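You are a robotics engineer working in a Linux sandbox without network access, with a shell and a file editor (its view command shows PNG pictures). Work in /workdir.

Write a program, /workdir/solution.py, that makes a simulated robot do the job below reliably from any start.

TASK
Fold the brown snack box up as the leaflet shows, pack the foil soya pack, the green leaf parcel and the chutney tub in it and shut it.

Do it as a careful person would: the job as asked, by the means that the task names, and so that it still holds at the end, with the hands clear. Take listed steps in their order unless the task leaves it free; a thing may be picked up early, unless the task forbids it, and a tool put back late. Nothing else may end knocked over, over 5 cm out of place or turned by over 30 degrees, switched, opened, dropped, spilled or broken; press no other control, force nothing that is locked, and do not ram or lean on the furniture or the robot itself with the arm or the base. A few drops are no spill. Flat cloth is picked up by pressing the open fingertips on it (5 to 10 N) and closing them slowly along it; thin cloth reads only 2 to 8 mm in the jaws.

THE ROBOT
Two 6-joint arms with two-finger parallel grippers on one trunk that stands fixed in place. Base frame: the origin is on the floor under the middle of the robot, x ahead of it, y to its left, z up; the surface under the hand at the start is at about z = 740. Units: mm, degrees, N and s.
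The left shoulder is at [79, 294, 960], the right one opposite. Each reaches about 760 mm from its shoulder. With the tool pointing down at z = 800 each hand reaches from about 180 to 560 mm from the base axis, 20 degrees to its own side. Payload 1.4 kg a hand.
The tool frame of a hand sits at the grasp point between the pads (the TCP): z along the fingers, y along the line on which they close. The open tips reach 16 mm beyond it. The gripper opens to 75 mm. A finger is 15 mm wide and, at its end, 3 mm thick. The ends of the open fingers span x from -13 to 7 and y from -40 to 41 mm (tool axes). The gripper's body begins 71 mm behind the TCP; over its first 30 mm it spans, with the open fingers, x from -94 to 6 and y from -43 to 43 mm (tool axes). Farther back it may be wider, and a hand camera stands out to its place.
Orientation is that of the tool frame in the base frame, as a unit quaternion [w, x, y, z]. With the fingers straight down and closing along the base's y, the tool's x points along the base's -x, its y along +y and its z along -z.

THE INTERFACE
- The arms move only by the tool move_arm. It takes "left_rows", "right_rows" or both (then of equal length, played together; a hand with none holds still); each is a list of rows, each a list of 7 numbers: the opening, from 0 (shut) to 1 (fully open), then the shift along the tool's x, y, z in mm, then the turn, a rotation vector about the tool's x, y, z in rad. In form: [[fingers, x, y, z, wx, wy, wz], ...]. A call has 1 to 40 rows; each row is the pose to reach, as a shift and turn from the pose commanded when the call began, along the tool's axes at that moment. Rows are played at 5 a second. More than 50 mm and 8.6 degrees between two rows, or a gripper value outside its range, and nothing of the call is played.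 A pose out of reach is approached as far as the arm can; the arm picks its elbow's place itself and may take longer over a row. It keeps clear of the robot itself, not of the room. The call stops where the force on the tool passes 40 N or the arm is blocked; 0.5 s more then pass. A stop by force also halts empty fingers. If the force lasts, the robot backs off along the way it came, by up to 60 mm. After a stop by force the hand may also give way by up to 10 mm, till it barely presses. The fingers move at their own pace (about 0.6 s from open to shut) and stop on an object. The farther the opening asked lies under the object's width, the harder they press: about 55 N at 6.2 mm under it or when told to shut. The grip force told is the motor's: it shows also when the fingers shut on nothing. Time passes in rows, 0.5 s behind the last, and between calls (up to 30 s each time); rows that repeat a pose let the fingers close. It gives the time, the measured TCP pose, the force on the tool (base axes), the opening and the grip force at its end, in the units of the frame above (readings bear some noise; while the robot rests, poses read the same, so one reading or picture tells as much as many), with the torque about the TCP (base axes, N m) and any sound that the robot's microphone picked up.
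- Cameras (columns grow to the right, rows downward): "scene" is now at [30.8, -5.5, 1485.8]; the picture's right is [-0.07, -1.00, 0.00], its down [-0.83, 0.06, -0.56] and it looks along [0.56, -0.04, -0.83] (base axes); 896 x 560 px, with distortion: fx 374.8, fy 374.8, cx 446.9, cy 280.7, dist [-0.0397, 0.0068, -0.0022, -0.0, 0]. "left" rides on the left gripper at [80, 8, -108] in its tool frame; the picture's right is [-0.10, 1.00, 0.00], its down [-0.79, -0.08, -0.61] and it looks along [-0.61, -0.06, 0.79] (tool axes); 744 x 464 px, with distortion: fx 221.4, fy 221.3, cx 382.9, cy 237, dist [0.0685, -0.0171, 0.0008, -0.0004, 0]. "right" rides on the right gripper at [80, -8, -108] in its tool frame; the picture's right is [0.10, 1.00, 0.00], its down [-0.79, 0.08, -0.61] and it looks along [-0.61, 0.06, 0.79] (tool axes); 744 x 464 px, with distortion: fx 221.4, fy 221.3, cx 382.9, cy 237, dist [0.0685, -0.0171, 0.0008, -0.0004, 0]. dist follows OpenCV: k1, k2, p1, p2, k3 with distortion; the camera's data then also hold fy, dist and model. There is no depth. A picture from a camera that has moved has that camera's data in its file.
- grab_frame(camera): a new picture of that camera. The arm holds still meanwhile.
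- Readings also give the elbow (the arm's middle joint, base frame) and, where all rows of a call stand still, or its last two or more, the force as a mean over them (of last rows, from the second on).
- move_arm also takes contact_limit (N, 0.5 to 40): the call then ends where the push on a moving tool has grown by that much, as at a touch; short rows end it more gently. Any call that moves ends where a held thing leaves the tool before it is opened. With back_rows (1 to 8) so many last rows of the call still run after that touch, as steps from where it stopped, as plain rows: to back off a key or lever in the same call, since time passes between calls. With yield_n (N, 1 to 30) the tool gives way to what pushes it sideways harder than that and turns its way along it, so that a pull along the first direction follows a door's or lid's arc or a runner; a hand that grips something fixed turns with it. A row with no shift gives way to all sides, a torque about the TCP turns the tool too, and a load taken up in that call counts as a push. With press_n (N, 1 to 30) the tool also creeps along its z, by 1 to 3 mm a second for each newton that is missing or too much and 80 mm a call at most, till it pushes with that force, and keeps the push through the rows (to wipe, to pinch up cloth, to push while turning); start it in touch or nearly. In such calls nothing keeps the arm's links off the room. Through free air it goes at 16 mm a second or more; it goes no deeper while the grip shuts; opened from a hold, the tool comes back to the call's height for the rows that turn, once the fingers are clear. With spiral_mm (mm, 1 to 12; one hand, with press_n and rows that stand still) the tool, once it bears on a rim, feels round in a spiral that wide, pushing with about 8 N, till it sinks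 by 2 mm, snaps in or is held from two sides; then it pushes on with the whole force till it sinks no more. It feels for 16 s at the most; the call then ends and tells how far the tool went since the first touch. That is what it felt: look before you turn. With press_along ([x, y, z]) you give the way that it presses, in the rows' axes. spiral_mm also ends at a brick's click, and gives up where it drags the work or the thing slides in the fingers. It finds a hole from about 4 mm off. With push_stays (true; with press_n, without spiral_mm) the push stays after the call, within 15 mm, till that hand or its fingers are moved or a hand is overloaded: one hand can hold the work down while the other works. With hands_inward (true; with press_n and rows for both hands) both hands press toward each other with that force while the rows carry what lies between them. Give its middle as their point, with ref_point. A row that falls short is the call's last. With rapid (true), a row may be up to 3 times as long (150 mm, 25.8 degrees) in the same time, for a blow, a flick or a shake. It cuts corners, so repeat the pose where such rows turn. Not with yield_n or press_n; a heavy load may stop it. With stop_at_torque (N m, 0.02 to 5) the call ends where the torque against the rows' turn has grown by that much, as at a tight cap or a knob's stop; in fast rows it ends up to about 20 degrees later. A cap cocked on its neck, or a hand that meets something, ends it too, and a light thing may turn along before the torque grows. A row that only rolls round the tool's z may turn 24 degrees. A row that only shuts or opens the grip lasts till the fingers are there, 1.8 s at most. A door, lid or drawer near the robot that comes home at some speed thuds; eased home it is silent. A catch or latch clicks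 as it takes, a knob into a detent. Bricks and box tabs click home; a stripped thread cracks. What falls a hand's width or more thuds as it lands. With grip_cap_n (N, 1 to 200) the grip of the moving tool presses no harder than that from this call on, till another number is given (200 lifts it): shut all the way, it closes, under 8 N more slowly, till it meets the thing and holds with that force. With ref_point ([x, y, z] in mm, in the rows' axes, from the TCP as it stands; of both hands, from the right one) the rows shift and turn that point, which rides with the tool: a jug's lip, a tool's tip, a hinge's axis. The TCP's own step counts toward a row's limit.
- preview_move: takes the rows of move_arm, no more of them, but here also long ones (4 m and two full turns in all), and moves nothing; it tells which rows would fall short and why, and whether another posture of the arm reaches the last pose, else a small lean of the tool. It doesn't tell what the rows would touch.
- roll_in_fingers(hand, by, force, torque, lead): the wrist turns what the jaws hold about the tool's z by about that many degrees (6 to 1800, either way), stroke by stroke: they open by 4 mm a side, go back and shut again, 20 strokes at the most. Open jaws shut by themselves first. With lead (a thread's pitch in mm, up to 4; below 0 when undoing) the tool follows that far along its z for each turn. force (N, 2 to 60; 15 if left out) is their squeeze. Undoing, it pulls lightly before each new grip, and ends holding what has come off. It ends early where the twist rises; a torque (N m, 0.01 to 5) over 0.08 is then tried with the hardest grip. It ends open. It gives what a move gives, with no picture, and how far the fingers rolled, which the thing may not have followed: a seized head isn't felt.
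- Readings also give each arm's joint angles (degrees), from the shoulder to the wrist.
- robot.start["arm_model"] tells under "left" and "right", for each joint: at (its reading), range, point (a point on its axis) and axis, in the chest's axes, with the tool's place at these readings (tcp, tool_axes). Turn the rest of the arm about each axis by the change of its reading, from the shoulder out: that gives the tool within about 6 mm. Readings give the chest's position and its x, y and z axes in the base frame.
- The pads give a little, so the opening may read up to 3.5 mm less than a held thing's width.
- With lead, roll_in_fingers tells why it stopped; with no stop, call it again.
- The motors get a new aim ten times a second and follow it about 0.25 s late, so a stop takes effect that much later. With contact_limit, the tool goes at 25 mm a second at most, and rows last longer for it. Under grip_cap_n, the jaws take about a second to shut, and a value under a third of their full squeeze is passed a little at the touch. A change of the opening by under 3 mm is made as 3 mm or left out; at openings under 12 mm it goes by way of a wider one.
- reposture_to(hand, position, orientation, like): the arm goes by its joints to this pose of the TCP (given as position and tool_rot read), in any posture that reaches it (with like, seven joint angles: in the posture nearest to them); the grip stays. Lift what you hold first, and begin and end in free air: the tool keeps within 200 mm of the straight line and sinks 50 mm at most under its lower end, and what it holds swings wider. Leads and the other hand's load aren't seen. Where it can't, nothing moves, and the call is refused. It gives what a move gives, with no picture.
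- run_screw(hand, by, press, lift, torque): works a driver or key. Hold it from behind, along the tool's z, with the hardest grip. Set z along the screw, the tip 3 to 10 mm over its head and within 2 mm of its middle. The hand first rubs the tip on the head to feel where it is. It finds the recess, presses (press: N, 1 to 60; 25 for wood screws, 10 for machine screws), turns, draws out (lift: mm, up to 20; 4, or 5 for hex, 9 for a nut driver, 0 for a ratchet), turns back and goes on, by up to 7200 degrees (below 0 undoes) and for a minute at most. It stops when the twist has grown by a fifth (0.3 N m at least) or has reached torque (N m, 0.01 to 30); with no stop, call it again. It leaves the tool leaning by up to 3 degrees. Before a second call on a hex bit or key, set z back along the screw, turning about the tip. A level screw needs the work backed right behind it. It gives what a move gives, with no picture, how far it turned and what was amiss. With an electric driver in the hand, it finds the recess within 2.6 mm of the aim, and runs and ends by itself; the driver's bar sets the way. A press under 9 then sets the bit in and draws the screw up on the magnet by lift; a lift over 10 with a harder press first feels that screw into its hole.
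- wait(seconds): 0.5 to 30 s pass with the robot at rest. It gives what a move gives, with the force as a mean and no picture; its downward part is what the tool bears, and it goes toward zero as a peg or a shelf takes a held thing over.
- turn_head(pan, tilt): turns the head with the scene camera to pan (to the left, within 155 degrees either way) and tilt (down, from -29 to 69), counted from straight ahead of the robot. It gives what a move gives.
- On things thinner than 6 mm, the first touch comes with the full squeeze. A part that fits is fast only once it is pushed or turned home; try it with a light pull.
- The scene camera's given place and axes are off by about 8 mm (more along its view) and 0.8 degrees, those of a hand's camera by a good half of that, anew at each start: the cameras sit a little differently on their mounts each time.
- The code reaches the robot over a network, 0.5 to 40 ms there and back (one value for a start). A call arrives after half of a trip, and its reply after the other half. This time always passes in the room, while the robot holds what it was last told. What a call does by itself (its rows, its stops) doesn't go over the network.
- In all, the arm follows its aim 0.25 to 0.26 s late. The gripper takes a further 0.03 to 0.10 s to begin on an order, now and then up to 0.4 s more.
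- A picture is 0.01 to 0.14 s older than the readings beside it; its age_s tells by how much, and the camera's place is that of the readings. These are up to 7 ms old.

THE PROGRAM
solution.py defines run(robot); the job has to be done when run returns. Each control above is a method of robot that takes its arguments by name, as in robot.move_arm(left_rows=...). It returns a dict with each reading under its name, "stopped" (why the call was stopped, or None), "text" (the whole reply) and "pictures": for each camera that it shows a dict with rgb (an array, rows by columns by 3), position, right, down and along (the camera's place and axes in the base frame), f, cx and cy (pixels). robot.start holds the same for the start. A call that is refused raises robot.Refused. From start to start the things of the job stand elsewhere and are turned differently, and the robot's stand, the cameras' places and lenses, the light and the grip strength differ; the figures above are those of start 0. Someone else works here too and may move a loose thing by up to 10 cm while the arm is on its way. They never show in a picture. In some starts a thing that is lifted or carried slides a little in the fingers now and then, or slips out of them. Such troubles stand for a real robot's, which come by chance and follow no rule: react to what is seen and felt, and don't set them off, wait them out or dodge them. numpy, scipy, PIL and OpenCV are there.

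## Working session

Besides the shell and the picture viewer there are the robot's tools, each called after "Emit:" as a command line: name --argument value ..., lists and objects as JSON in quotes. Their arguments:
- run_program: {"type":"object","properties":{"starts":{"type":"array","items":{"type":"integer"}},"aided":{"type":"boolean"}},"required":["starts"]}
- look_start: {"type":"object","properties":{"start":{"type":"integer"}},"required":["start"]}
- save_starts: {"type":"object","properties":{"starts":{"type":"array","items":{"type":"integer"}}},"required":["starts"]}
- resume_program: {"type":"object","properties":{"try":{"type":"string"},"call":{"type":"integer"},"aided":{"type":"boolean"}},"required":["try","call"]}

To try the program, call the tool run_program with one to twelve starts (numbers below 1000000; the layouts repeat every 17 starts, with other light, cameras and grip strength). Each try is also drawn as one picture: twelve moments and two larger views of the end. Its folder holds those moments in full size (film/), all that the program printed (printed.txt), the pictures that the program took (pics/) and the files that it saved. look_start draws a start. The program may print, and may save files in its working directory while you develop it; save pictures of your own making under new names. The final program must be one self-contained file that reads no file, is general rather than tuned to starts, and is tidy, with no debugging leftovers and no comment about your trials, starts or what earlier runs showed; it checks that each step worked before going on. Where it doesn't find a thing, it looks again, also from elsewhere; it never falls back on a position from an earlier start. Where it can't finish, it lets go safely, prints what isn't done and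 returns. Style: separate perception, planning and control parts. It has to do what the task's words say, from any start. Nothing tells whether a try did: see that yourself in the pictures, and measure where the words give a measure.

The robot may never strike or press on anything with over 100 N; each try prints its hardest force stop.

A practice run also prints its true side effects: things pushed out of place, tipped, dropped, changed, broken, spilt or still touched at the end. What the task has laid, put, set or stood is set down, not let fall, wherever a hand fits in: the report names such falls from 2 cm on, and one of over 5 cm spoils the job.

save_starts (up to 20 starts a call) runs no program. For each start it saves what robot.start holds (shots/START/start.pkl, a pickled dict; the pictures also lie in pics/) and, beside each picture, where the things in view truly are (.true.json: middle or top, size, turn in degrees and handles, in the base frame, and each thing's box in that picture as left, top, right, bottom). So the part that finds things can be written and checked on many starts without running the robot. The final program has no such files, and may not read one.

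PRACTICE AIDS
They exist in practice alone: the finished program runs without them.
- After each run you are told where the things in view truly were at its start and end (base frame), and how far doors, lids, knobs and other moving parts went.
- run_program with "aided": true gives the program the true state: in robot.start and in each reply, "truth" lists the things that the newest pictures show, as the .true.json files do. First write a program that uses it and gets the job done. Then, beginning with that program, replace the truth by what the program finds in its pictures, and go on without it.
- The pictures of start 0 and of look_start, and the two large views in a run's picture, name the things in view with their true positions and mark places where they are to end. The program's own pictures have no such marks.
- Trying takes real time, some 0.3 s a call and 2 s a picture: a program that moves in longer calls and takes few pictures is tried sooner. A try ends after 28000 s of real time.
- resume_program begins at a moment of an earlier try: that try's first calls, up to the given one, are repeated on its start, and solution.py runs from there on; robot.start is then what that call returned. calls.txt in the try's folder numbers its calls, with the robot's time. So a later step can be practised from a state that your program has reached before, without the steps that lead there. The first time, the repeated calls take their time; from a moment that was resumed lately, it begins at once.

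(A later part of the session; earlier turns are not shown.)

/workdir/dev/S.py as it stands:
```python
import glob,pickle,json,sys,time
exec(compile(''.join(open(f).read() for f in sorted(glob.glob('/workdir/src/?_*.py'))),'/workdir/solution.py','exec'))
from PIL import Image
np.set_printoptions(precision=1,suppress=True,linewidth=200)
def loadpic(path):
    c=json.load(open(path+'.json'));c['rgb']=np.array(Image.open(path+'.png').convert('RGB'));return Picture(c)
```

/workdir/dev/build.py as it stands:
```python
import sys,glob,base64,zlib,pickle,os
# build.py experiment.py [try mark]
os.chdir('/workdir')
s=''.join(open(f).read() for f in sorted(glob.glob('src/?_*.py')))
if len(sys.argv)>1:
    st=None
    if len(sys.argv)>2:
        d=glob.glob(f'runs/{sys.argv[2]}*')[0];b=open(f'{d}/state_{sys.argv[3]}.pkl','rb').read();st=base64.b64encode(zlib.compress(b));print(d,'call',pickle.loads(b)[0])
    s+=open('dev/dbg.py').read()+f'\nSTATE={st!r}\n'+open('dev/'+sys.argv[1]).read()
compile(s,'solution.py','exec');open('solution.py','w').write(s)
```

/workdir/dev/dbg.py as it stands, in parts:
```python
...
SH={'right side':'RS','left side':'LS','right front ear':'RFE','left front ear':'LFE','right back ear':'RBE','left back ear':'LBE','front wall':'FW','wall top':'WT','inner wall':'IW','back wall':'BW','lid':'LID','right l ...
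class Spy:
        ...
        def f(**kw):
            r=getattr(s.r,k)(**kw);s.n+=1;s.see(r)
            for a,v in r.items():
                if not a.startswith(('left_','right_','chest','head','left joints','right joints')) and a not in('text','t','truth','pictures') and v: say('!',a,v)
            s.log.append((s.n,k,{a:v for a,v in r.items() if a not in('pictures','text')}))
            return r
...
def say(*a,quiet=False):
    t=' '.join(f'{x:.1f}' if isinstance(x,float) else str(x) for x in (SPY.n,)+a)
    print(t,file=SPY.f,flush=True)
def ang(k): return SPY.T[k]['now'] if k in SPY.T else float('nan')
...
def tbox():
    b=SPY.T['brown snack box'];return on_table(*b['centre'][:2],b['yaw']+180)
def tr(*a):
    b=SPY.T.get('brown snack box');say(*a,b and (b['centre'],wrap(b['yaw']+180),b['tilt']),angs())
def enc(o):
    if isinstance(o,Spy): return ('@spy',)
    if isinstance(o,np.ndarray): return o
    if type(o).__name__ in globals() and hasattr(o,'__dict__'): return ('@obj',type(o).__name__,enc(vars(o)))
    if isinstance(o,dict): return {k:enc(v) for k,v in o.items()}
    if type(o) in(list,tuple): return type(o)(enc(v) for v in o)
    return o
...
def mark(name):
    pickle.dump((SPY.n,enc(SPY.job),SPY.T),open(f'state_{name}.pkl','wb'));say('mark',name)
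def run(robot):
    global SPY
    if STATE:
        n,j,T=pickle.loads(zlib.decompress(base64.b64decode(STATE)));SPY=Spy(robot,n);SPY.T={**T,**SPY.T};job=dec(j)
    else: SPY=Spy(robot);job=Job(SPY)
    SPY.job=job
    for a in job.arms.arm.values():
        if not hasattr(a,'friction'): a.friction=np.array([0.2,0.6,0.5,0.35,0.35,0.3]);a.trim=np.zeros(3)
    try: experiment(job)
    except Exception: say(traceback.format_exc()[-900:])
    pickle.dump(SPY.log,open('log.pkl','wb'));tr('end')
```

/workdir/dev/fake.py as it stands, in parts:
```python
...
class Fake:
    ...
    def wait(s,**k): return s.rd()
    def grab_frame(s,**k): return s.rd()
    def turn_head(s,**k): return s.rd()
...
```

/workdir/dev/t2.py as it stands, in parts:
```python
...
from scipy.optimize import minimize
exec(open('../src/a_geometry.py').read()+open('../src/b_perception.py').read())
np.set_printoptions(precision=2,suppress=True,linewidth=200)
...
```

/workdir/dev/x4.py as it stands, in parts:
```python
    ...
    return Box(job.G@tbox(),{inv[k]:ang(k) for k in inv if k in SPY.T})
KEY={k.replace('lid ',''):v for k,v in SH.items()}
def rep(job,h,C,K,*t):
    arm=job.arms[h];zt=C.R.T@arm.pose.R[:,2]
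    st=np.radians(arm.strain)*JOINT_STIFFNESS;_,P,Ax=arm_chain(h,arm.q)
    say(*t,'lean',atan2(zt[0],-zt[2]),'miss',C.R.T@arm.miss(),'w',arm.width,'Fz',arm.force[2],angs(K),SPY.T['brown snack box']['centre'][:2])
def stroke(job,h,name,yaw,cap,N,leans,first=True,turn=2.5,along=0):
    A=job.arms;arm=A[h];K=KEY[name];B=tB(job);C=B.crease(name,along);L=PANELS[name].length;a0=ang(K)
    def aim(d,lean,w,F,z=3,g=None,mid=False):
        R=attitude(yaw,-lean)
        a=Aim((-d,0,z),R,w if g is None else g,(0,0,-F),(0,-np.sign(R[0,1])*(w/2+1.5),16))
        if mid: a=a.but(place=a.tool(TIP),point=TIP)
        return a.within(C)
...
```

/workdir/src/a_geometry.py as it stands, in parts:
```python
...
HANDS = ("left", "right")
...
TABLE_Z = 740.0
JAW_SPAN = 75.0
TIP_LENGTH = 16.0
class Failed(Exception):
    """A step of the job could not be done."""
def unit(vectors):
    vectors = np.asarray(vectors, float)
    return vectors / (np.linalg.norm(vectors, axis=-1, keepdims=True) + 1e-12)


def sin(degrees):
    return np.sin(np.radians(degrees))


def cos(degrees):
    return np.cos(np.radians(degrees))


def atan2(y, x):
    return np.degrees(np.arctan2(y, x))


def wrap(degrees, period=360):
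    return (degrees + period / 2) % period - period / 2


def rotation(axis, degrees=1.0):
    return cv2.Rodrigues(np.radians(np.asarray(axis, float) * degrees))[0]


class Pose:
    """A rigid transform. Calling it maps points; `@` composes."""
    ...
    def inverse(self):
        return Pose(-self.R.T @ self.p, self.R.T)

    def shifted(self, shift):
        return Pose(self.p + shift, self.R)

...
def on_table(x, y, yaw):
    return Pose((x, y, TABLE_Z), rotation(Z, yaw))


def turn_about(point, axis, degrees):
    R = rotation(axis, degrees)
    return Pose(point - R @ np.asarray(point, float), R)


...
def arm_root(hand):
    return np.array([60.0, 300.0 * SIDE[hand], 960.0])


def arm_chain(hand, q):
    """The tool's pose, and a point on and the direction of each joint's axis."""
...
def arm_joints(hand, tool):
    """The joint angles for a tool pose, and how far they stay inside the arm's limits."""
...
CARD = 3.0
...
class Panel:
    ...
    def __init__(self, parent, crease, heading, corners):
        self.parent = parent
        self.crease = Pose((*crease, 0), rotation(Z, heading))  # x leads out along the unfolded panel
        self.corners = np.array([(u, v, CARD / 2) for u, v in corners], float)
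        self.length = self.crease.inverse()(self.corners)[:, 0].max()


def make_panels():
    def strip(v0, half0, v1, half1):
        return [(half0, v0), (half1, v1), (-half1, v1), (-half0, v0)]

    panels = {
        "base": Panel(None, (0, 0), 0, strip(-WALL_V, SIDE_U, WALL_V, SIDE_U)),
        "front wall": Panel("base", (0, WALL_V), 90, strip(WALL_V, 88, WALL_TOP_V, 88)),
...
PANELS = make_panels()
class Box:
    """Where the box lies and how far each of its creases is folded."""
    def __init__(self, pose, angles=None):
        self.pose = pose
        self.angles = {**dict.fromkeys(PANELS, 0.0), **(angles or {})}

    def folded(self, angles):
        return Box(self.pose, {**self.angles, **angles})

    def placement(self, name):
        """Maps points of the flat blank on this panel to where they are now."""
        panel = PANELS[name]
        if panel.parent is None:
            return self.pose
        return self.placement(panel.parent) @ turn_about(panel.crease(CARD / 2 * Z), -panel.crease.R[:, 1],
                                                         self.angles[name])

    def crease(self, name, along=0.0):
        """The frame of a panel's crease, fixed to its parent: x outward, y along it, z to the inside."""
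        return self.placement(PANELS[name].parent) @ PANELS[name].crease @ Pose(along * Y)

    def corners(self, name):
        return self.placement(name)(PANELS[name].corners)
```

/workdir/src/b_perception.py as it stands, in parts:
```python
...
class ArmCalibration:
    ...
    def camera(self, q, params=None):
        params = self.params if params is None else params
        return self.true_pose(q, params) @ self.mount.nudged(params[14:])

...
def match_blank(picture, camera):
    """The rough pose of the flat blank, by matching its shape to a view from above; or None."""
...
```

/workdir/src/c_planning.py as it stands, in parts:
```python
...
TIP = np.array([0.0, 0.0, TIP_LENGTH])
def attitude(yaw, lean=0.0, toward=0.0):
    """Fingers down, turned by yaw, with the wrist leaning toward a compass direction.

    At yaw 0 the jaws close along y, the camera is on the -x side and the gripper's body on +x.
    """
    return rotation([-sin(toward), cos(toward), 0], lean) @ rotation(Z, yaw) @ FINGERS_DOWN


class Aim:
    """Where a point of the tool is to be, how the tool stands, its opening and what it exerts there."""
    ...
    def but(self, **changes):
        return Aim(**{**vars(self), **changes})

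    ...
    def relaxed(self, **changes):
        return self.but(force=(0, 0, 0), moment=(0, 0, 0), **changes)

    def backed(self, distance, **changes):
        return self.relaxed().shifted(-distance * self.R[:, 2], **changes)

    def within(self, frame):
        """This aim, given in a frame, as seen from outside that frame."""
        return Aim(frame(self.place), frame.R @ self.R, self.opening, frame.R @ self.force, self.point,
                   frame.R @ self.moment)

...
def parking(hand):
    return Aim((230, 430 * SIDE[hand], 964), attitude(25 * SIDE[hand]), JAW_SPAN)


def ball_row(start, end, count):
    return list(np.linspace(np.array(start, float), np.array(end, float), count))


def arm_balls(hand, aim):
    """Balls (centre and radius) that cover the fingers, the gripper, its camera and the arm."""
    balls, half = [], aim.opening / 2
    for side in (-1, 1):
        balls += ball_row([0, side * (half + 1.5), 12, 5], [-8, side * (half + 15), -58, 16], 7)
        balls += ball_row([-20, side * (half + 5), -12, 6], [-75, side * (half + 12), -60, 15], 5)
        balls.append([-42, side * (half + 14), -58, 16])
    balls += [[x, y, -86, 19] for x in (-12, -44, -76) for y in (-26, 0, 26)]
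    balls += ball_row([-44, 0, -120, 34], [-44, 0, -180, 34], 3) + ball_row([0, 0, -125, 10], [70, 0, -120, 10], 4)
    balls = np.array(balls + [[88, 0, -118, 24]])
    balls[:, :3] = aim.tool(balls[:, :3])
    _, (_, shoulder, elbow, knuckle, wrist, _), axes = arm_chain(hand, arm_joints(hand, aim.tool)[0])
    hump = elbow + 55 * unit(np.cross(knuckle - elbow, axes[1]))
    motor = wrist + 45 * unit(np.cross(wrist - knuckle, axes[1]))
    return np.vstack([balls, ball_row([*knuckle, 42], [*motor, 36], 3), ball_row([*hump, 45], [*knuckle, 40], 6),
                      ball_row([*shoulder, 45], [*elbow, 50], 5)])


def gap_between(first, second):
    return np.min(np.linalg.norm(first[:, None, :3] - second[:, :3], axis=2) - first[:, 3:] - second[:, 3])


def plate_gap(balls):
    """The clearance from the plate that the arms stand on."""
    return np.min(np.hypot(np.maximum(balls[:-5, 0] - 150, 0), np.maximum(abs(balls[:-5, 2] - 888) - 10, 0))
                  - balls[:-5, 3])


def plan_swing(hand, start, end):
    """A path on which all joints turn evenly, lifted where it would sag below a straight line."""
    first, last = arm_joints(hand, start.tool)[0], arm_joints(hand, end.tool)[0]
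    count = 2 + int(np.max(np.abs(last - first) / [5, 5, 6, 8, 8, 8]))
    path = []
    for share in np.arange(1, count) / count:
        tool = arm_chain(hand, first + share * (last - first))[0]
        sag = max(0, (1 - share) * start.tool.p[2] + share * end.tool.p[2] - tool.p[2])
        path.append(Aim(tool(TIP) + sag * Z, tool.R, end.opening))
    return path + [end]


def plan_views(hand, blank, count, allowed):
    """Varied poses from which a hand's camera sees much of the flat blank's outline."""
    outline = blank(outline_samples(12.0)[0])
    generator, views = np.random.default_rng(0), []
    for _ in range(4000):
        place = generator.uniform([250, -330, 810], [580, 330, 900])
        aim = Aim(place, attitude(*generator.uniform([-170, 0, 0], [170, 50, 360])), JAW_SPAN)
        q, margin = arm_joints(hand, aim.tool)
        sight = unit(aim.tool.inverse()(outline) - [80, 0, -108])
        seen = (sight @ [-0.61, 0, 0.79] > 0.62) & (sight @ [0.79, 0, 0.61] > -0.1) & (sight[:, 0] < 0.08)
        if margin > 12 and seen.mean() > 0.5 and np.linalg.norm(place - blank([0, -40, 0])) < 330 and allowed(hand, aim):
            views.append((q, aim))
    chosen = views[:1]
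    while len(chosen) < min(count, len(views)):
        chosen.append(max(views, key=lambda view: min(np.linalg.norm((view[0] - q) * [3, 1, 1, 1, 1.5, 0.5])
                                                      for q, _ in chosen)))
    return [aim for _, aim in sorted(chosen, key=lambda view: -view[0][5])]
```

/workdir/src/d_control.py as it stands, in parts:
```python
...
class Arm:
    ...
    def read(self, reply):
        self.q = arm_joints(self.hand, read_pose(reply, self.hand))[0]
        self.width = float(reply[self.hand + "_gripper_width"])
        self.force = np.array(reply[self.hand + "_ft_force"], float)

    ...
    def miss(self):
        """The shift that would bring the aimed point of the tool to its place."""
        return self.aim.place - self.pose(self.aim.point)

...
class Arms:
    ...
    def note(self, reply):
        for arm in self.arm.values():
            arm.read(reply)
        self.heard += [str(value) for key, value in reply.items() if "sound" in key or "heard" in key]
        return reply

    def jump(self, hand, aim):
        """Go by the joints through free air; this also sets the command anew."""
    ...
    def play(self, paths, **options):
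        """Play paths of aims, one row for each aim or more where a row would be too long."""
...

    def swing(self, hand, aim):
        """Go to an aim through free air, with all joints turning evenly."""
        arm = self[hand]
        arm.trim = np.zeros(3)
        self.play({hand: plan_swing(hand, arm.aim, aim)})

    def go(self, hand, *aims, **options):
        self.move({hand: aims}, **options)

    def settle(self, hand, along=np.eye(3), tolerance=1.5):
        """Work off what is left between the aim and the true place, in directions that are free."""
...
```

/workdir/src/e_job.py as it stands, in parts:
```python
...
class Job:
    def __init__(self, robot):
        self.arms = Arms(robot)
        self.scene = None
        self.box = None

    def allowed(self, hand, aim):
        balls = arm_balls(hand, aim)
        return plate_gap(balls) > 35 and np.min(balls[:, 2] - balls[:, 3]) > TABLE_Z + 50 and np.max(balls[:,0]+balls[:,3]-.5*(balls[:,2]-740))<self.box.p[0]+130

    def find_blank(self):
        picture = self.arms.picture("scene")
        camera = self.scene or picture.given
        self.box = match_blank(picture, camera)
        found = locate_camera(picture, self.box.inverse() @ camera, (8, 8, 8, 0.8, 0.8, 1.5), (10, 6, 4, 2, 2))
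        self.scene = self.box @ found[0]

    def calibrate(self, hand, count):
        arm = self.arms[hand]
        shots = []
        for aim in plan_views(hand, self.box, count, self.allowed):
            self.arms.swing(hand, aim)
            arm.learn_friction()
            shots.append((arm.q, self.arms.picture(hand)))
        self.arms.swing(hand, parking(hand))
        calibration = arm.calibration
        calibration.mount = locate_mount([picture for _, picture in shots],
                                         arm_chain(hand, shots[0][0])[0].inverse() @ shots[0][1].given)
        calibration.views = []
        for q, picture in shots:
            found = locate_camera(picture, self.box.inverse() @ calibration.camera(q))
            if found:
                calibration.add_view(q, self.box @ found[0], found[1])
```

Emit:
resume_program --try "019_start16" --call 145 --aided true

```text
start 16: the program ran to its end; ended at 660 s after 38 calls; force stops 0; side effects: none; picture: runs/020_start16/film.png
truly, at the start (base frame, mm): brown snack box middle [333.0, -147.0, 741.0], turned -175.0 degrees; foil soya pack middle [468.0, 297.0, 750.0], turned -61.0 degrees; brown snack box inside top [333.0, -149.0, 743.0], turned -175.0 degrees; green leaf parcel middle [433.0, 158.0, 750.0], turned -174.0 degrees; chutney tub middle [271.0, 195.0, 750.0], turned -94.0 degrees; brown snack box inner wall middle [319.0, 30.0, 741.0], turned to 0.0 degrees (shut 90.0, open 0.0); brown snack box wall top middle [321.0, 1.0, 741.0], turned to -0.0 degrees (shut 90.0, open 0.0); brown snack box right front ear middle [211.0, -39.0, 741.0], turned to -0.0 degrees (shut 90.0, open 0.0); brown snack box right side middle [220.0, -156.0, 741.0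], turned to 0.0 degrees (shut 90.0, open 0.0); brown snack box front wall middle [323.0, -29.0, 741.0], turned to -0.0 degrees (shut 90.0, open 0.0); brown snack box left front ear middle [436.0, -21.0, 741.0], turned to -0.0 degrees (shut 90.0, open 0.0); brown snack box right back ear middle [230.0, -273.0, 741.0], turned to 0.0 degrees (shut 90.0, open 0.0); brown snack box back wall middle [342.0, -265.0, 741.0], turned to -0.0 degrees (shut 90.0, open 0.0); brown snack box left side middle [446.0, -138.0, 741.0], turned to 0.0 degrees (shut 90.0, open 0.0); brown snack box left back ear middle [455.0, -255.0, 741.0], turned to 0.0 degrees (shut 90.0, open 0.0); brown snack box right lid wing middle [249.0, -389.0, 741.0], turned to 0.0 degrees (shut 90.0, open 0.0)
truly, at the end (base frame, mm): brown snack box middle [304.0, -149.0, 742.0], turned -172.0 degrees; foil soya pack middle [468.0, 297.0, 750.0], turned -61.0 degrees; brown snack box inside top [304.0, -151.0, 743.0], turned -172.0 degrees; green leaf parcel middle [433.0, 158.0, 750.0], turned -174.0 degrees; chutney tub middle [271.0, 195.0, 750.0], turned -94.0 degrees; brown snack box left side middle [396.0, -136.0, 767.0], turned to 76.2 degrees (shut 90.0, open 0.0); brown snack box left front ear middle [379.0, -20.0, 767.0], turned to -0.0 degrees (shut 90.0, open 0.0); brown snack box left back ear middle [412.0, -253.0, 767.0], turned to 0.0 degrees (shut 90.0, open 0.0); brown snack box front wall middle [287.0, -32.0, 742.0], turned to 0.0 degrees (shut 90.0, open 0.0); brown snack box back wall middle [320.0, -266.0, 741.0], turned to -0.0 degrees (shut 90.0, open 0.0); brown snack box wall top middle [283.0, -2.0, 742.0], turned to -0.0 degrees (shut 90.0, open 0.0); brown snack box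 inner wall middle [279.0, 27.0, 742.0], turned to -0.0 degrees (shut 90.0, open 0.0); brown snack box right side middle [192.0, -165.0, 742.0], turned to 0.0 degrees (shut 90.0, open 0.0); brown snack box left lid wing middle [438.0, -367.0, 742.0], turned to 0.1 degrees (shut 90.0, open 0.0); brown snack box right front ear middle [175.0, -48.0, 742.0], turned to 0.1 degrees (shut 90.0, open 0.0); brown snack box right back ear middle [208.0, -281.0, 742.0], turned to 0.0 degrees (shut 90.0, open 0.0)
truly, parts that move: brown snack box inner wall turns from 90 (shut) to 0 (open) degrees: 0 at the start, 0 to 0 on the way, -0 at the end; brown snack box wall top turns from 90 (shut) to 0 (open) degrees: -0 at the start, -0.1 to -0 on the way, -0 at the end; brown snack box right front ear turns from 90 (shut) to 0 (open) degrees: -0 at the start, -0 to 0.2 on the way, 0.1 at the end; brown snack box right side turns from 90 (shut) to 0 (open) degrees: 0 at the start, 0 to 0 on the way, 0 at the end; brown snack box front wall turns from 90 (shut) to 0 (open) degrees: -0 at the start, -0 to 0.2 on the way, 0 at the end; brown snack box left front ear turns from 90 (shut) to 0 (open) degrees: -0 at the start, -0 to -0 on the way, -0 at the end; brown snack box right back ear turns from 90 (shut) to 0 (open) degrees: 0 at the start, 0 to 0.1 on the way, 0 at the end; brown snack box back wall turns from 90 (shut) to 0 (open) degrees: -0 at the start, -0.4 to -0 on the way, -0 at the end
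```

```bash
bash /workdir/dev/L
```

```text
/workdir/runs/020_start16
148 lean 27.9 miss [ 5.7 -1.3  9.2] w 2.0 Fz 6.9 LS=118 [294.0, -155.0]
152 rel 1 49.2 ([309.0, -152.0, 742.0], 8.0, 0) LS=71
155 lean 29.6 miss [-1.  -1.9  3.8] w 2.0 Fz 5.0 LS=119 [307.0, -152.0]
160 rel 2 86.9 ([307.0, -151.0, 742.0], 8.0, 0) LS=71
163 lean 29.6 miss [-1.  -1.3  3.4] w 2.0 Fz 6.1 LS=120 [305.0, -151.0]
170 rel 4 173.6 ([305.0, -151.0, 742.0], 8.0, 0) LS=71
173 lean 39.6 miss [-2.  -0.9  0.8] w 2.0 Fz 11.6 LS=130 [304.0, -150.0]
176 rel 0 7.3 ([303.0, -150.0, 742.0], 8.0, 0) LS=73
179 lean 38.9 miss [ 1.1 -1.1  3.9] w 2.0 Fz 9.3 LS=128 [297.0, -152.0]
183 rel 1 39.3 ([304.0, -149.0, 742.0], 8.0, 0) LS=76
183 end ([304.0, -149.0, 742.0], 8.0, 0) LS=76
```

```bash
cd /workdir/dev; cat > t3.py <<'E'
from S import *
for x,y in((320,-60),(370,-120),(370,-40),(370,40),(420,-120),(420,-40),(420,40)):
  for th in(-30,-15,0,15,30):
    B=Box(on_table(x,y,th));o=[]
    for name in('left side','right side'):
      for h in HANDS:
        best=(-1,)
        for yaw in(90,-90):
          for phi in(-45,-30,-15,0,15,30,45):
           for al in(-40,0,40):
            m=-1
            for lean in (0,20,35,45,55,60,65):
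                R=rotation(Y,-lean)@rotation(X,phi)@attitude(yaw)
                a=Aim([-22*sin(lean),0,22*cos(lean)],R).within(B.crease(name,al))
                if arm_joints(h,a.tool)[1]<6: break
                if lean>=best[0]:
                    b=arm_balls(h,a)
                    if plate_gap(b)<15 or (b[8:,2]-b[8:,3]).min()<744: break
                m=lean
            best=max(best,(m,-abs(phi),-abs(al),yaw,phi,al))
        o.append(best[:1]+best[3:])
    print(x,y,th,'far',*o[:2],'near',*o[2:])
E
python t3.py
```

```text
320 -60 -30 far (65, 90, 0, 0) (65, 90, 0, 0) near (45, 90, 45, 40) (65, -90, 0, 40)
320 -60 -15 far (65, -90, -30, 0) (65, 90, 0, 0) near (55, 90, 45, 0) (65, -90, -15, 40)
320 -60 0 far (60, -90, 0, 40) (60, 90, 0, 40) near (60, 90, 30, 0) (60, -90, -30, 0)
320 -60 15 far (65, -90, 0, 0) (60, 90, -15, -40) near (65, 90, 15, -40) (55, -90, -45, 0)
320 -60 30 far (65, -90, 0, 0) (60, -90, 0, 0) near (65, 90, 15, 0) (45, 90, -15, 0)
370 -120 -30 far (-1, 90, 0, 0) (65, 90, 0, 0) near (20, -90, 0, -40) (65, -90, -15, 0)
370 -120 -15 far (55, -90, -45, 0) (65, 90, 0, 0) near (45, 90, 45, 0) (60, -90, -30, 0)
370 -120 0 far (65, -90, -30, 0) (65, 90, 0, 0) near (55, 90, 45, 0) (55, -90, -45, 0)
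370 -120 15 far (65, -90, -15, 40) (65, 90, 0, 0) near (65, 90, 30, -40) (45, 90, -15, 0)
370 -120 30 far (65, -90, -15, 0) (65, 90, 30, -40) near (65, 90, 15, -40) (35, 90, 0, 0)
370 -40 -30 far (55, -90, -45, 0) (65, 90, 0, 0) near (35, -90, 30, 0) (65, -90, -15, 0)
370 -40 -15 far (65, 90, 0, 40) (65, 90, 0, 0) near (45, -90, 30, -40) (65, -90, -30, 0)
370 -40 0 far (65, -90, -15, 0) (65, 90, 0, 0) near (55, 90, 45, 0) (55, -90, -45, 0)
370 -40 15 far (65, -90, 0, 40) (65, 90, 0, 0) near (65, 90, 30, 0) (45, 90, -30, 0)
370 -40 30 far (65, -90, 0, 40) (65, 90, 0, 0) near (65, 90, 15, 0) (35, 90, -15, 0)
370 40 -30 far (65, 90, 0, 0) (65, 90, 0, -40) near (35, -90, 15, 0) (65, -90, -15, 0)
370 40 -15 far (65, 90, 0, 0) (65, 90, 0, -40) near (45, -90, 30, 0) (65, -90, -30, 0)
370 40 0 far (65, -90, 0, 0) (65, 90, 15, 0) near (55, 90, 45, 0) (55, -90, -45, 0)
370 40 15 far (65, -90, 0, 0) (65, -90, 0, -40) near (65, 90, 30, 0) (45, 90, -30, 40)
370 40 30 far (65, -90, 0, 0) (55, 90, 45, 0) near (65, 90, 15, 0) (35, 90, -30, 0)
420 -120 -30 far (-1, 90, 0, 0) (65, 90, 0, 0) near (20, -90, 30, 0) (65, -90, -30, 0)
420 -120 -15 far (-1, 90, 0, 0) (65, 90, 0, 0) near (35, 90, 45, -40) (55, -90, -30, 0)
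420 -120 0 far (55, -90, -45, 0) (65, 90, 0, 0) near (45, 90, 45, 0) (45, 90, -30, 0)
420 -120 15 far (65, -90, -30, 0) (65, 90, 0, 0) near (55, 90, 30, -40) (35, 90, 0, 0)
420 -120 30 far (65, -90, -15, 40) (65, 90, 0, 0) near (65, 90, 30, 0) (35, -90, 15, 40)
420 -40 -30 far (-1, 90, 0, 0) (65, 90, 0, -40) near (20, -90, 0, 0) (65, -90, -30, 0)
420 -40 -15 far (55, -90, -45, 0) (65, 90, 0, -40) near (35, -90, 30, 0) (55, -90, -30, 0)
420 -40 0 far (65, -90, -30, 0) (65, 90, 0, -40) near (55, 90, 45, 0) (55, -90, -45, -40)
420 -40 15 far (65, -90, -15, 40) (65, -90, 0, 0) near (60, 90, 30, -40) (35, 90, -15, 0)
420 -40 30 far (65, -90, -15, 0) (-1, 90, 0, 0) near (65, 90, 30, 0) (20, 90, 0, 0)
420 40 -30 far (-1, 90, 0, 0) (65, 90, 15, 0) near (20, 90, 0, 0) (65, -90, -30, 0)
420 40 -15 far (65, 90, 0, 0) (65, 90, 15, -40) near (35, -90, 15, 0) (60, -90, -30, 40)
420 40 0 far (65, -90, 0, 40) (65, 90, 30, 0) near (55, 90, 45, 40) (55, -90, -45, 0)
420 40 15 far (65, -90, 0, 40) (55, 90, 45, 0) near (55, 90, 30, 0) (35, 90, -30, 0)
420 40 30 far (65, -90, 0, 40) (-1, 90, 0, 0) near (65, 90, 30, 0) (20, 90, 0, 0)
```

```bash
cd /workdir/src; python - <<'E'
s=open('c_planning.py').read()
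a=s.index("def ball_row");b=s.index("def plan_swing")
s=s[:a]+'''def ball_row(start, end, count):
    return np.linspace(np.array(start, float), np.array(end, float), count)


FINGER_BALLS = np.vstack([ball_row([0, 1.5, 12, 4], [-8, 15, -58, 15], 7),
                          ball_row([-20, 4, -10, 5], [-75, 12, -60, 14], 5), [[-42, 14, -58, 15]]])
BODY_BALLS = np.vstack([[[x, y, -86, 19] for x in (-12, -44, -76) for y in (-26, 0, 26)],
                        ball_row([-44, 0, -120, 34], [-44, 0, -180, 34], 3),
                        ball_row([0, 0, -125, 10], [70, 0, -120, 10], 4), [[88, 0, -118, 27]]])
FINGERS = 2 * len(FINGER_BALLS)


def arm_balls(hand, aim):
    """Balls (centre and radius) that cover the fingers, the gripper, its camera and the arm."""
    tool = aim.tool
    finger = FINGER_BALLS + [0, aim.opening / 2, 0, 0]
    balls = np.vstack([finger, finger * [1, -1, 1, 1], BODY_BALLS])
    balls[:, :3] = tool(balls[:, :3])
    _, (_, shoulder, elbow, knuckle, wrist, _), axes = arm_chain(hand, arm_joints(hand, tool)[0])
    hump = elbow + 55 * unit(np.cross(knuckle - elbow, axes[1]))
    motor = wrist + 45 * unit(np.cross(wrist - knuckle, axes[1]))
    return np.vstack([balls, ball_row([*knuckle, 42], [*motor, 36], 3), ball_row([*hump, 45], [*knuckle, 40], 6),
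                      ball_row([*shoulder, 45], [*elbow, 50], 5)])


def gap_between(first, second):
    return np.min(np.linalg.norm(first[:, None, :3] - second[:, :3], axis=2) - first[:, 3:] - second[:, 3])


def block_gap(balls, pose, half_sizes):
    outside = np.abs(pose.inverse()(balls[:, :3])) - half_sizes
    return np.min(np.linalg.norm(np.maximum(outside, 0), axis=1) + np.minimum(outside.max(1), 0) - balls[:, 3])


def panel_gap(balls, box, name):
    local = box.placement(name).inverse()(balls[:, :3])
    beside = np.maximum(PANELS[name].beyond_edge(local), 0)
    return np.min(np.hypot(beside, local[:, 2] - CARD / 2) - CARD / 2 - balls[:, 3])


class Room:
    """What an arm has to keep clear of. Clearances are in mm beyond a safe distance."""

    PLATE = (Pose((-50, 0, 888)), (200, 700, 10))

    def __init__(self, box=None, blocks=(), other_arm=None):
        self.box, self.blocks, self.other_arm = box, list(blocks), other_arm

    def clearance(self, hand, aim, angles=None, touching=None):
        """With `touching`, the fingers may be on the table, on flat card and on the named panels."""
        reach = 2 * (arm_joints(hand, aim.tool)[1] - 7)
        if reach < -10:
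            return reach - 100
        balls = arm_balls(hand, aim)
        body = balls if touching is None else balls[FINGERS:]
        gaps = [reach, block_gap(balls[:-5], *self.PLATE) - 18, np.min(body[:, 2] - body[:, 3]) - TABLE_Z - CARD]
        gaps += [block_gap(balls, *block) for block in self.blocks]
        if self.other_arm is not None:
            gaps.append(gap_between(balls, self.other_arm) - 25)
        if self.box is not None:
            box = self.box.folded(angles) if angles else self.box
            gaps += [panel_gap(body if name in (touching or ()) else balls, box, name) for name in PANELS
                     if box.corners(name)[:, 2].max() > TABLE_Z + 8]
        return min(gaps)

    def best(self, options, wanted=12.0):
        """Of (cost, hand, steps, result), the result with the most room for its cost.

        Each step holds the arguments of `clearance` after the hand. Gives None if nothing fits.
        """
        best = (-np.inf, None)
        for cost, hand, steps, result in sorted(options, key=lambda option: option[0]):
            room = wanted
            for step in steps:
                if room < 0 or room - cost <= best[0]:
                    break
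                room = min(room, self.clearance(hand, *step))
            if room >= 0 and room - cost > best[0]:
                best = (room - cost, result)
        return best[1]


'''+s[b:]
s=s.replace("def plan_views(",'''def plan_transit(hand, start, end, room):
    """A free path between two aims: direct, or by way of a pose that is higher up or farther out."""
    needed = min(room.clearance(hand, start), room.clearance(hand, end), 15) - 8
    direct = plan_swing(hand, start, end)
    generator, best = np.random.default_rng(0), (-np.inf, None)
    for attempt in range(120):
        path = direct
        if attempt:
            spread = min(1.0, 0.3 + attempt / 30)
            ways = [direct[len(direct) // 2]] if attempt % 2 else [start.relaxed(opening=end.opening), end]
            ways = [way.shifted(spread * generator.uniform([-60, -90, 0], [110, 90, 130])) for way in ways]
            ways = [way.but(R=rotation(Y, -spread * generator.uniform(0, 30)) @ way.R) for way in ways]
            if min(room.clearance(hand, way) for way in ways) < needed:
                continue
            path = [aim for a, b in zip([start] + ways, ways + [end]) for aim in plan_swing(hand, a, b)]
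        gap = np.inf
        for aim in path:
            gap = min(gap, room.clearance(hand, aim))
            if gap <= best[0]:
                break
        if gap >= needed:
            return path
        if gap > best[0]:
            best = (gap, path)
    if best[0] < min(needed, 0) - 4:
        raise Failed(f"there is no free way for the {hand} hand")
    return best[1]


class Grip:
    """A way for a hand to stand across a crease: jaws closing across it, wrist tilted along it."""

    def __init__(self, hand, name, yaw, tilt, along):
        self.hand, self.name, self.yaw, self.tilt, self.along = hand, name, yaw, tilt, along
        self.inner = np.sign(yaw)  # the side of the tool on which the inner finger is
        self.cost = abs(tilt) / 6 + abs(along) / 20

    def aim(self, box, place, angle, opening, force=(0, 0, 0), point=TIP, moment=0.0):
        """An aim in the crease's frame, with the jaws' faces parallel to a panel at `angle`."""
        R = rotation(Y, 90 - angle) @ rotation(X, self.tilt) @ attitude(self.yaw)
        return Aim((place[0], 0, place[1]), R, opening, force, point, -moment * Y).within(box.crease(self.name, self.along))

    def tip(self, offset=0.0):
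        """The lowest corner of the fingers' ends, `offset` toward the inner finger."""
        return np.array([6.0 * np.sign(self.tilt * self.yaw), self.inner * offset, TIP_LENGTH])

    def pinch(self, box, angle, radius, opening=0.0, press=0.0, moment=0.0):
        return self.aim(box, (radius * cos(angle), CARD / 2 + radius * sin(angle)), angle, opening, (0, 0, -press),
                        moment=moment)


def grips(name, hands=HANDS, tilts=(0,), alongs=(0,)):
    return [Grip(hand, name, yaw, tilt, along) for hand in hands for yaw in (90, -90) for tilt in tilts
            for along in alongs]


def plan_views(''')
open('c_planning.py','w').write(s)
s=open('a_geometry.py').read()
s=s.replace('''[:, 0].max()

''','''[:, 0].max()
        normals = unit(np.cross(np.roll(self.corners, -1, 0) - self.corners, Z))
        self.normals = normals * np.sign(np.sum(normals * (self.corners - self.corners.mean(0)), 1))[:, None]

    def beyond_edge(self, points):
        """How far points of the flat blank lie outside this panel; below 0 inside."""
        return np.max(points @ self.normals.T - np.sum(self.corners * self.normals, 1), -1)

''',1)
a=s.index("    def placement(self");b=s.index("    def crease(self, name")
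s=s[:a]+'''    def placement(self, name):
        """Maps points of the flat blank on this panel to where they are now."""
        if name not in self.placements:
            panel = PANELS[name]
            fold = turn_about(panel.crease(CARD / 2 * Z), -panel.crease.R[:, 1], self.angles[name])
            self.placements[name] = self.placement(panel.parent) @ fold
        return self.placements[name]

'''+s[b:]
s=s.replace("**(angles or {})}\n","**(angles or {})}\n        self.placements = {\"base\": pose}\n")
open('a_geometry.py','w').write(s)
s=open('d_control.py').read()
a=s.index("    def swing(");b=s.index("    def go(self")
s=s[:a]+s[b:]
open('d_control.py','w').write(s)
s=open('e_job.py').read()
a=s.index("    def allowed");b=s.index("    def find_blank")
s=s[:a]+'''    def room(self, hand=None):
        other = hand and HANDS[hand == "left"]
        return Room(self.box, self.blocks, other and arm_balls(other, self.arms[other].aim))

    def allowed(self, hand, aim):
        return self.room(hand).clearance(hand, aim) > 15

    def reach(self, hand, aim):
        arm = self.arms[hand]
        arm.trim = np.zeros(3)
        self.arms.play({hand: plan_transit(hand, arm.aim, aim, self.room(hand))})

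    def park(self, *hands):
        for hand in hands:
            if np.linalg.norm(self.arms[hand].aim.place - parking(hand).place) > 1:
                self.reach(hand, parking(hand))
                self.arms.jump(hand, parking(hand))

'''+s[b:]
s=s.replace("        self.box = None\n","        self.box = None\n        self.blocks = []\n")
s=s.replace("self.box = match_blank(picture, camera)","self.box = Box(match_blank(picture, camera))").replace("self.box.inverse()","self.box.pose.inverse()").replace("self.box @","self.box.pose @").replace("plan_views(hand, self.box,","plan_views(hand, self.box.pose,").replace("self.arms.swing(","self.reach(")
s+='''
    def slide_box(self, goal):
        for _ in range(3):
            pose = self.box.pose
            if np.linalg.norm(pose.p - goal.p) < 12 and abs(wrap(pose.yaw - goal.yaw)) < 4:
                return
            options = []
            for hand in HANDS:
                for u, v in ((0, -40), (-40, -40), (0, 40), (-40, 40)):
                    for yaw in range(-135, 136, 45):
                        aim = Aim((u, v, CARD), attitude(yaw), JAW_SPAN)
                        steps = [(aim.within(at).backed(up), None, ()) for at in (pose, goal) for up in (0, 70)]
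                        options.append((abs(u) / 20 + (v > 0), hand, steps, (hand, aim)))
            hand, aim = self.room().best(options, 25)
            self.reach(hand, aim.within(pose).backed(70))
            pressed = aim.but(force=(0, 0, -7))
            pull = 2 * unit(goal(aim.place) - pose(aim.place))
            self.arms.go(hand, aim.within(pose), pressed.within(pose), step=12)
            self.arms.go(hand, pressed.within(goal).but(force=pull - 7 * Z), aim.within(goal),
                         aim.within(goal).backed(70), step=12, turn=2)
            self.look()

    def pry(self, name, hands=HANDS):
        """Lift a panel by its edge: one fingertip holds its parent down, the other pad carries the edge."""
        panel, box = PANELS[name], self.box
        rest, length = box.angles[name], panel.length
        inset = min(68 - length * cos(rest), 30)

        def straddle(grip, press, opening=JAW_SPAN):
            return grip.aim(box, (opening / 2 + 1.5 - inset, CARD / 2), 87.5, opening, (0, 0, -press), grip.tip())

        def leaned(grip, lean, opening):
            return grip.aim(box, (-inset, CARD), 90 + lean, opening, (0, 0, -29), grip.tip(opening / 2 + 1.5))

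        options = [(grip.cost * 2 + (45 - lean) / 3, grip.hand,
                    [(straddle(grip, 0), None, [name]), (straddle(grip, 0).backed(60), None, [name]),
                     (leaned(grip, lean, JAW_SPAN).backed(40), None, [name]), (leaned(grip, lean, 55), None, [name])],
                    (grip, lean))
                   for grip in grips(name, hands, (0, -12, 12, -24, 24), (0, -35, 35)) for lean in (45, 38, 30, 24)]
        grip, lean = self.room().best(options)
        say('pry', vars(grip), lean)
        hand, arm, crease = grip.hand, self.arms[grip.hand], box.crease(name)
        self.park(HANDS[hand == "left"])
        self.reach(hand, straddle(grip, 0).backed(length * sin(rest) + 22))
        self.arms.settle(hand, crease.R[:, 0])
        self.arms.go(hand, straddle(grip, 0), straddle(grip, 28), step=10)
        width = inset - 1.5 + length * cos(rest)
        self.arms.go(hand, straddle(grip, 28, width).but(opening=0), hold=3, grip_cap_n=16 if rest < 8 else 12)
        route = []
        for step in np.linspace(0, lean, 5)[1:]:
            rise = min(0.9, sin(rest) + inset / length * sin(step))
            route.append(leaned(grip, step, inset * cos(step) + length * np.sqrt(1 - rise**2) - 3).but(opening=0))
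        self.arms.go(hand, *route, turn=4, step=8)
        tr('pried', arm.width, crease.R.T @ arm.miss())
        here = arm.aim.but(place=arm.pose(TIP), point=TIP, opening=JAW_SPAN)
        self.arms.go(hand, here.backed(4).shifted(12 * Z), here.backed(40).shifted(20 * Z), step=10)
        self.look()

    def pinch_plan(self, name, hands, peaks, radius, tilts, alongs, slack, room):
        box, rest = self.box, self.box.angles[name]
        touching = [name, PANELS[name].parent] + [n for n in PANELS if PANELS[n].parent == name]
        options = []
        for grip in grips(name, hands, tilts, alongs):
            for peak in peaks:
                for lead in slack:
                    start, leave = rest + lead, 0.56 * peak
                    steps = [(grip.pinch(box, angle, radius), {name: angle}, touching)
                             for angle in np.linspace(peak, start, 5)]
                    steps += [(grip.pinch(box, angle, radius, 50).backed(55), {name: at}, touching)
                              for angle, at in ((start, rest), (leave, leave))]
                    options.append((grip.cost + (peaks[0] - peak) * 1.5 + lead / 5, grip.hand, steps, (grip, start, peak)))
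        return room.best(options)

    def pinch_fold(self, plan, radius, press, moment, seconds):
        grip, start, peak = plan
        say('pinch', vars(grip), start, peak)
        hand, box, name = grip.hand, self.box, grip.name
        opening = min(JAW_SPAN, 30 + 2 * PANELS[name].length * sin(start - box.angles[name]))
        self.reach(hand, grip.pinch(box, start, radius, opening).backed(55))
        self.arms.go(hand, grip.pinch(box, start, radius, opening), step=12)
        self.arms.settle(hand, tolerance=2.5)
        self.arms.go(hand, grip.pinch(box, start, radius), hold=5, grip_cap_n=40)
        tr('gripped', self.arms[hand].width)
        self.arms.go(hand, *[grip.pinch(box, angle, radius, 0, press, moment * (angle - start) / (peak - start))
                             for angle in np.linspace(start, peak, 9)[1:]])
        tr('peak', self.arms[hand].miss(), self.arms[hand].force)
        if seconds:
            self.arms.robot.wait(seconds=seconds)
        leave = 0.56 * peak
        self.arms.go(hand, *[grip.pinch(box, leave + share * (peak - leave), radius, 0, press * share, moment * share)
                             for share in (0.75, 0.5, 0.25, 0)])
        free = grip.pinch(box, leave, radius, 30)
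        self.arms.go(hand, free, free, free.backed(55), step=14)
        self.look()

    def raise_side(self, name):
        for _ in range(6):
            plan = self.box.angles[name] > 22 and self.pinch_plan(
                name, HANDS, (155, 150, 145, 140, 130), 24, range(-45, 46, 15), (0, -35, 35), (10, 25, 35), self.room())
            if plan:
                self.park(HANDS[plan[0].hand == "left"])
                return self.pinch_fold(plan, 24, 9, 0.3, 6)
            self.pry(name)

    def hold(self, hand, spots, press, keep_clear):
        options = []
        toward = arm_root(hand) - self.box.pose.p
        for rank, (u, v) in enumerate(spots):
            for lean in (0, 20, 40):
                for swing in (0, -35, 35, -70, 70):
                    heading = atan2(toward[1], toward[0]) + swing
                    aim = Aim(self.box.pose((u, v, CARD)), attitude(heading + 180, lean, heading), 40,
                              point=(6 * (lean > 0), 0, TIP_LENGTH))
                    options.append((3 * rank + lean / 10 + abs(swing) / 35, hand,
                                    [(aim, None, ()), (aim.shifted(70 * Z), None, ())], aim))
        aim = Room(self.box, self.blocks, keep_clear).best(options, 20)
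        self.reach(hand, aim.shifted(70 * Z))
        self.arms.go(hand, aim, aim.but(force=-press * Z), step=12)

    def let_go(self, hand):
        aim = self.arms[hand].aim.relaxed()
        self.arms.go(hand, aim, aim.shifted(70 * Z), step=14)

    def fold_ear(self, name):
        hand, holder = HANDS if "front" in name else HANDS[::-1]
        down = -np.sign(self.box.crease(name).R[2, 1])
        tilts = [down * tilt for tilt in (90, 80, 100, 70)]
        plan = self.pinch_plan(name, [hand], (155, 145, 135), 42, tilts, (-4 * down,), (0, 12), self.room())
        swept = np.vstack([arm_balls(hand, plan[0].pinch(self.box, angle, 42).backed(up))
                           for angle in np.linspace(*plan[1:], 6) for up in (0, 55)])
        self.park(hand)
        self.hold(holder, [(0, -120), (0, -200)] if "front" in name else [(0, 120), (0, 175)], 15, swept)
        self.pinch_fold(plan, 42, 0, 0.15, 0)
        self.let_go(holder)
'''
open('e_job.py','w').write(s)
s=open('../dev/dbg.py').read()
s=s.replace("def run(robot):",'''KEY={k.replace('lid ',''):v for k,v in SH.items()}
def tB(job): return Box(job.G@tbox(),{k:ang(v) for k,v in KEY.items() if v in SPY.T})
def record(job,cams=('scene','left','right')):
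    V=[]
    for c in cams:
        p=SPY.grab_frame(camera=c)['pictures'][c]
        V.append((c,p,enc(job.scene if c=='scene' else job.arms[c].calibration.camera(job.arms[c].q))))
    pickle.dump(dict(views=V,true=enc(tB(job)),fresh={k:SPY.n-v for k,v in SPY.fresh.items()},prior=enc(job.box),aims={h:enc(job.arms[h].aim) for h in HANDS}),open(f'look_{SPY.n:04d}.pkl','wb'))
def true_look(job,*a,**k):
    record(job,['scene']+[h for h in HANDS if abs(job.arms[h].aim.place[1])!=430]);job.box=tB(job);tr('look')
def run(robot):''')
a=s.index("    for a in job.arms.arm.values()");b=s.index("    try: experiment")
s=s[:a]+s[b:]
s=s.replace("say(traceback.format_exc()[-900:])","say(repr(e),[f'{f.name}:{f.line[:60]}' for f in traceback.extract_tb(e.__traceback__)[1:6]])").replace("except Exception:","except Exception as e:")
open('../dev/dbg.py','w').write(s)
E
cd ../dev; cat > x5.py <<'E'
Job.look=true_look
def experiment(job):
    A=job.arms
    for h in HANDS: A.jump(h,parking(h))
    A.note(A.robot.turn_head(pan=0,tilt=60))
    job.find_blank(); tr();say(SPY.T.get('leaflet'))
    job.G=job.box.pose@tbox().inverse()
    job.blocks=[(Pose((760,-200,870)),(100,250,130))]
    for h in HANDS:
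        job.calibrate(h,10); c=A[h].calibration; say(h,len(c.views),A[h].friction)
    mark('cal')
    job.slide_box(on_table(405,-40,-15));mark('slid')
    job.raise_side('right side');mark('rs')
    job.raise_side('left side');mark('ls')
    for n in('left front ear','right front ear','left back ear','right back ear'): job.fold_ear(n)
    mark('ears')
E
python build.py x5.py
```

```text
(no output)
```

Emit:
run_program --starts '[6]' --aided true

```text
start 6: the program ran to its end; ended at 133 s after 73 calls; force stops 1, the hardest at 40 N; side effects: snack box is still touched; picture: runs/021_start6/film.png
truly, at the start (base frame, mm): brown snack box middle [414.0, -35.0, 741.0], turned 146.0 degrees; foil soya pack middle [343.0, 250.0, 750.0], turned 120.0 degrees; brown snack box inside top [413.0, -37.0, 743.0], turned 146.0 degrees; green leaf parcel middle [519.0, 263.0, 750.0], turned 127.0 degrees; chutney tub middle [639.0, 199.0, 750.0], turned -158.0 degrees; brown snack box right back ear middle [254.0, -69.0, 741.0], turned to 0.0 degrees (shut 90.0, open 0.0); brown snack box right side middle [321.0, 29.0, 741.0], turned to 0.0 degrees (shut 90.0, open 0.0); brown snack box back wall middle [347.0, -133.0, 741.0], turned to -0.0 degrees (shut 90.0, open 0.0); brown snack box right lid wing middle [197.0, -171.0, 741.0], turned to 0.0 degrees (shut 90.0, open 0.0); brown snack box right front ear middle [387.0, 126.0, 741.0], turned to -0.0 degrees (shut 90.0, open 0.0); brown snack box lid middle [284.0, -226.0, 741.0], turned to -0.0 degrees (shut 90.0, open 0.0); brown snack box left back ear middle [441.0, -196.0, 741.0], turned to 0.0 degrees (shut 90.0, open 0.0); brown snack box front wall middle [481.0, 62.0,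 741.0], turned to -0.0 degrees (shut 90.0, open 0.0); brown snack box left side middle [507.0, -99.0, 741.0], turned to -0.0 degrees (shut 90.0, open 0.0); brown snack box left lid wing middle [366.0, -287.0, 741.0], turned to 0.0 degrees (shut 90.0, open 0.0); brown snack box wall top middle [498.0, 87.0, 741.0], turned to -0.0 degrees (shut 90.0, open 0.0)
truly, at the end (base frame, mm): brown snack box middle [416.0, -47.0, 745.0], turned 147.0 degrees; foil soya pack middle [343.0, 250.0, 750.0], turned 120.0 degrees; brown snack box inside top [415.0, -49.0, 747.0], turned 147.0 degrees; green leaf parcel middle [519.0, 263.0, 750.0], turned 127.0 degrees; chutney tub middle [639.0, 199.0, 750.0], turned -158.0 degrees; brown snack box right side middle [326.0, 13.0, 760.0], turned to 34.7 degrees (shut 90.0, open 0.0); brown snack box right back ear middle [261.0, -86.0, 764.0], turned to -0.0 degrees (shut 90.0, open 0.0); brown snack box right front ear middle [391.0, 111.0, 756.0], turned to 1.1 degrees (shut 90.0, open 0.0); brown snack box back wall middle [351.0, -146.0, 748.0], turned to -2.4 degrees (shut 90.0, open 0.0); brown snack box front wall middle [481.0, 51.0, 741.0], turned to 2.2 degrees (shut 90.0, open 0.0); brown snack box wall top middle [497.0, 76.0, 742.0], turned to 0.5 degrees (shut 90.0, open 0.0); brown snack box inner wall middle [513.0, 101.0, 742.0], turned to 0.3 degrees (shut 90.0, open 0.0); brown snack box left side middle [511.0, -109.0, 745.0], turned to 0.3 degrees (shut 90.0, open 0.0); brown snack box right lid wing middle [201.0, -187.0, 745.0], turned to 0.0 degrees (shut 90.0, open 0.0); brown snack box left back ear middle [446.0, -208.0, 749.0], turned to 0.0 degrees (shut 90.0, open 0.0); brown snack box left front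 ear middle [575.0, -11.0, 742.0], turned to 2.0 degrees (shut 90.0, open 0.0)
truly, parts that move: brown snack box right back ear turns from 90 (shut) to 0 (open) degrees: 0 at the start, 0 to 0 on the way, -0 at the end; brown snack box right side turns from 90 (shut) to 0 (open) degrees: 0 at the start, 0 to 71.6 on the way, 34.7 at the end; brown snack box back wall turns from 90 (shut) to 0 (open) degrees: -0 at the start, -2.4 to 0.1 on the way, -2.4 at the end; brown snack box right lid wing turns from 90 (shut) to 0 (open) degrees: 0 at the start, 0 to 0 on the way, 0 at the end; brown snack box right front ear turns from 90 (shut) to 0 (open) degrees: -0 at the start, -0 to 1.1 on the way, 1.1 at the end; brown snack box lid turns from 90 (shut) to 0 (open) degrees: -0 at the start, -0 to -0 on the way, -0 at the end; brown snack box left back ear turns from 90 (shut) to 0 (open) degrees: 0 at the start, 0 to 0 on the way, 0 at the end; brown snack box front wall turns from 90 (shut) to 0 (open) degrees: -0 at the start, -0 to 2.2 on the way, 2.2 at the end
```

```bash
bash /workdir/dev/L
```

```text
/workdir/runs/021_start6
4 ([414.0, -35.0, 741.0], -34.0, 0) 
4 None
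25 left 10 [0.2 0.8 0.7 0.5 0.5 0.5]
46 right 10 [0.3 0.6 0.7 0.6 0.5 0.4]
46 mark cal
51 look ([414.0, -44.0, 742.0], -34.0, 0) 
56 look ([415.0, -47.0, 742.0], -34.0, 0) 
61 look ([415.0, -49.0, 742.0], -34.0, 0) 
61 mark slid
61 pry {'hand': 'right', 'name': 'right side', 'yaw': -90, 'tilt': -12, 'along': 0, 'inner': np.int64(-1), 'cost': 2.0} 45
65 pried 48.9 [-15.   -4.1   3.7] ([413.0, -48.0, 741.0], -33.0, 0) RS=48
68 look ([413.0, -48.0, 742.0], -33.0, 0) RS=20
68 pry {'hand': 'right', 'name': 'right side', 'yaw': -90, 'tilt': -12, 'along': 0, 'inner': np.int64(-1), 'cost': 2.0} 45
72 pried 45.5 [-17.5  -3.1   1.8] ([412.0, -47.0, 741.0], -33.0, 0) RS=72
73 ! stopped stopped in row 3 (right hand): the force on the tool passed its limit at 40 N (the readings are from after the stop); the commanded pose is now the measured one
73 ! stops so far 1, the hardest at 40 N
73 ! stopped in row 3 (right hand) the force on the tool passed its limit at 40 N (the readings are from after the stop); the commanded pose is now the measured one
73 Stopped('stopped in row 3 (right hand): the force on the tool passed its limit at 40 N (the readings are from after the stop); the commanded pose is now the measured one') ["experiment:job.raise_side('right side');mark('rs')", 'raise_side:self.pry(name)', 'pry:self.arms.go(hand, here.backed(4).shifted(12 * Z), here.back', 'go:self.move({hand: aims}, **options)', 'move:self.play({hand: path[1:] + path[-1:] * hold for hand, path ']
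73 end ([416.0, -47.0, 745.0], -33.0, 2) RS=35 RFE=1 LFE=2 FW=2 BW=-2
```

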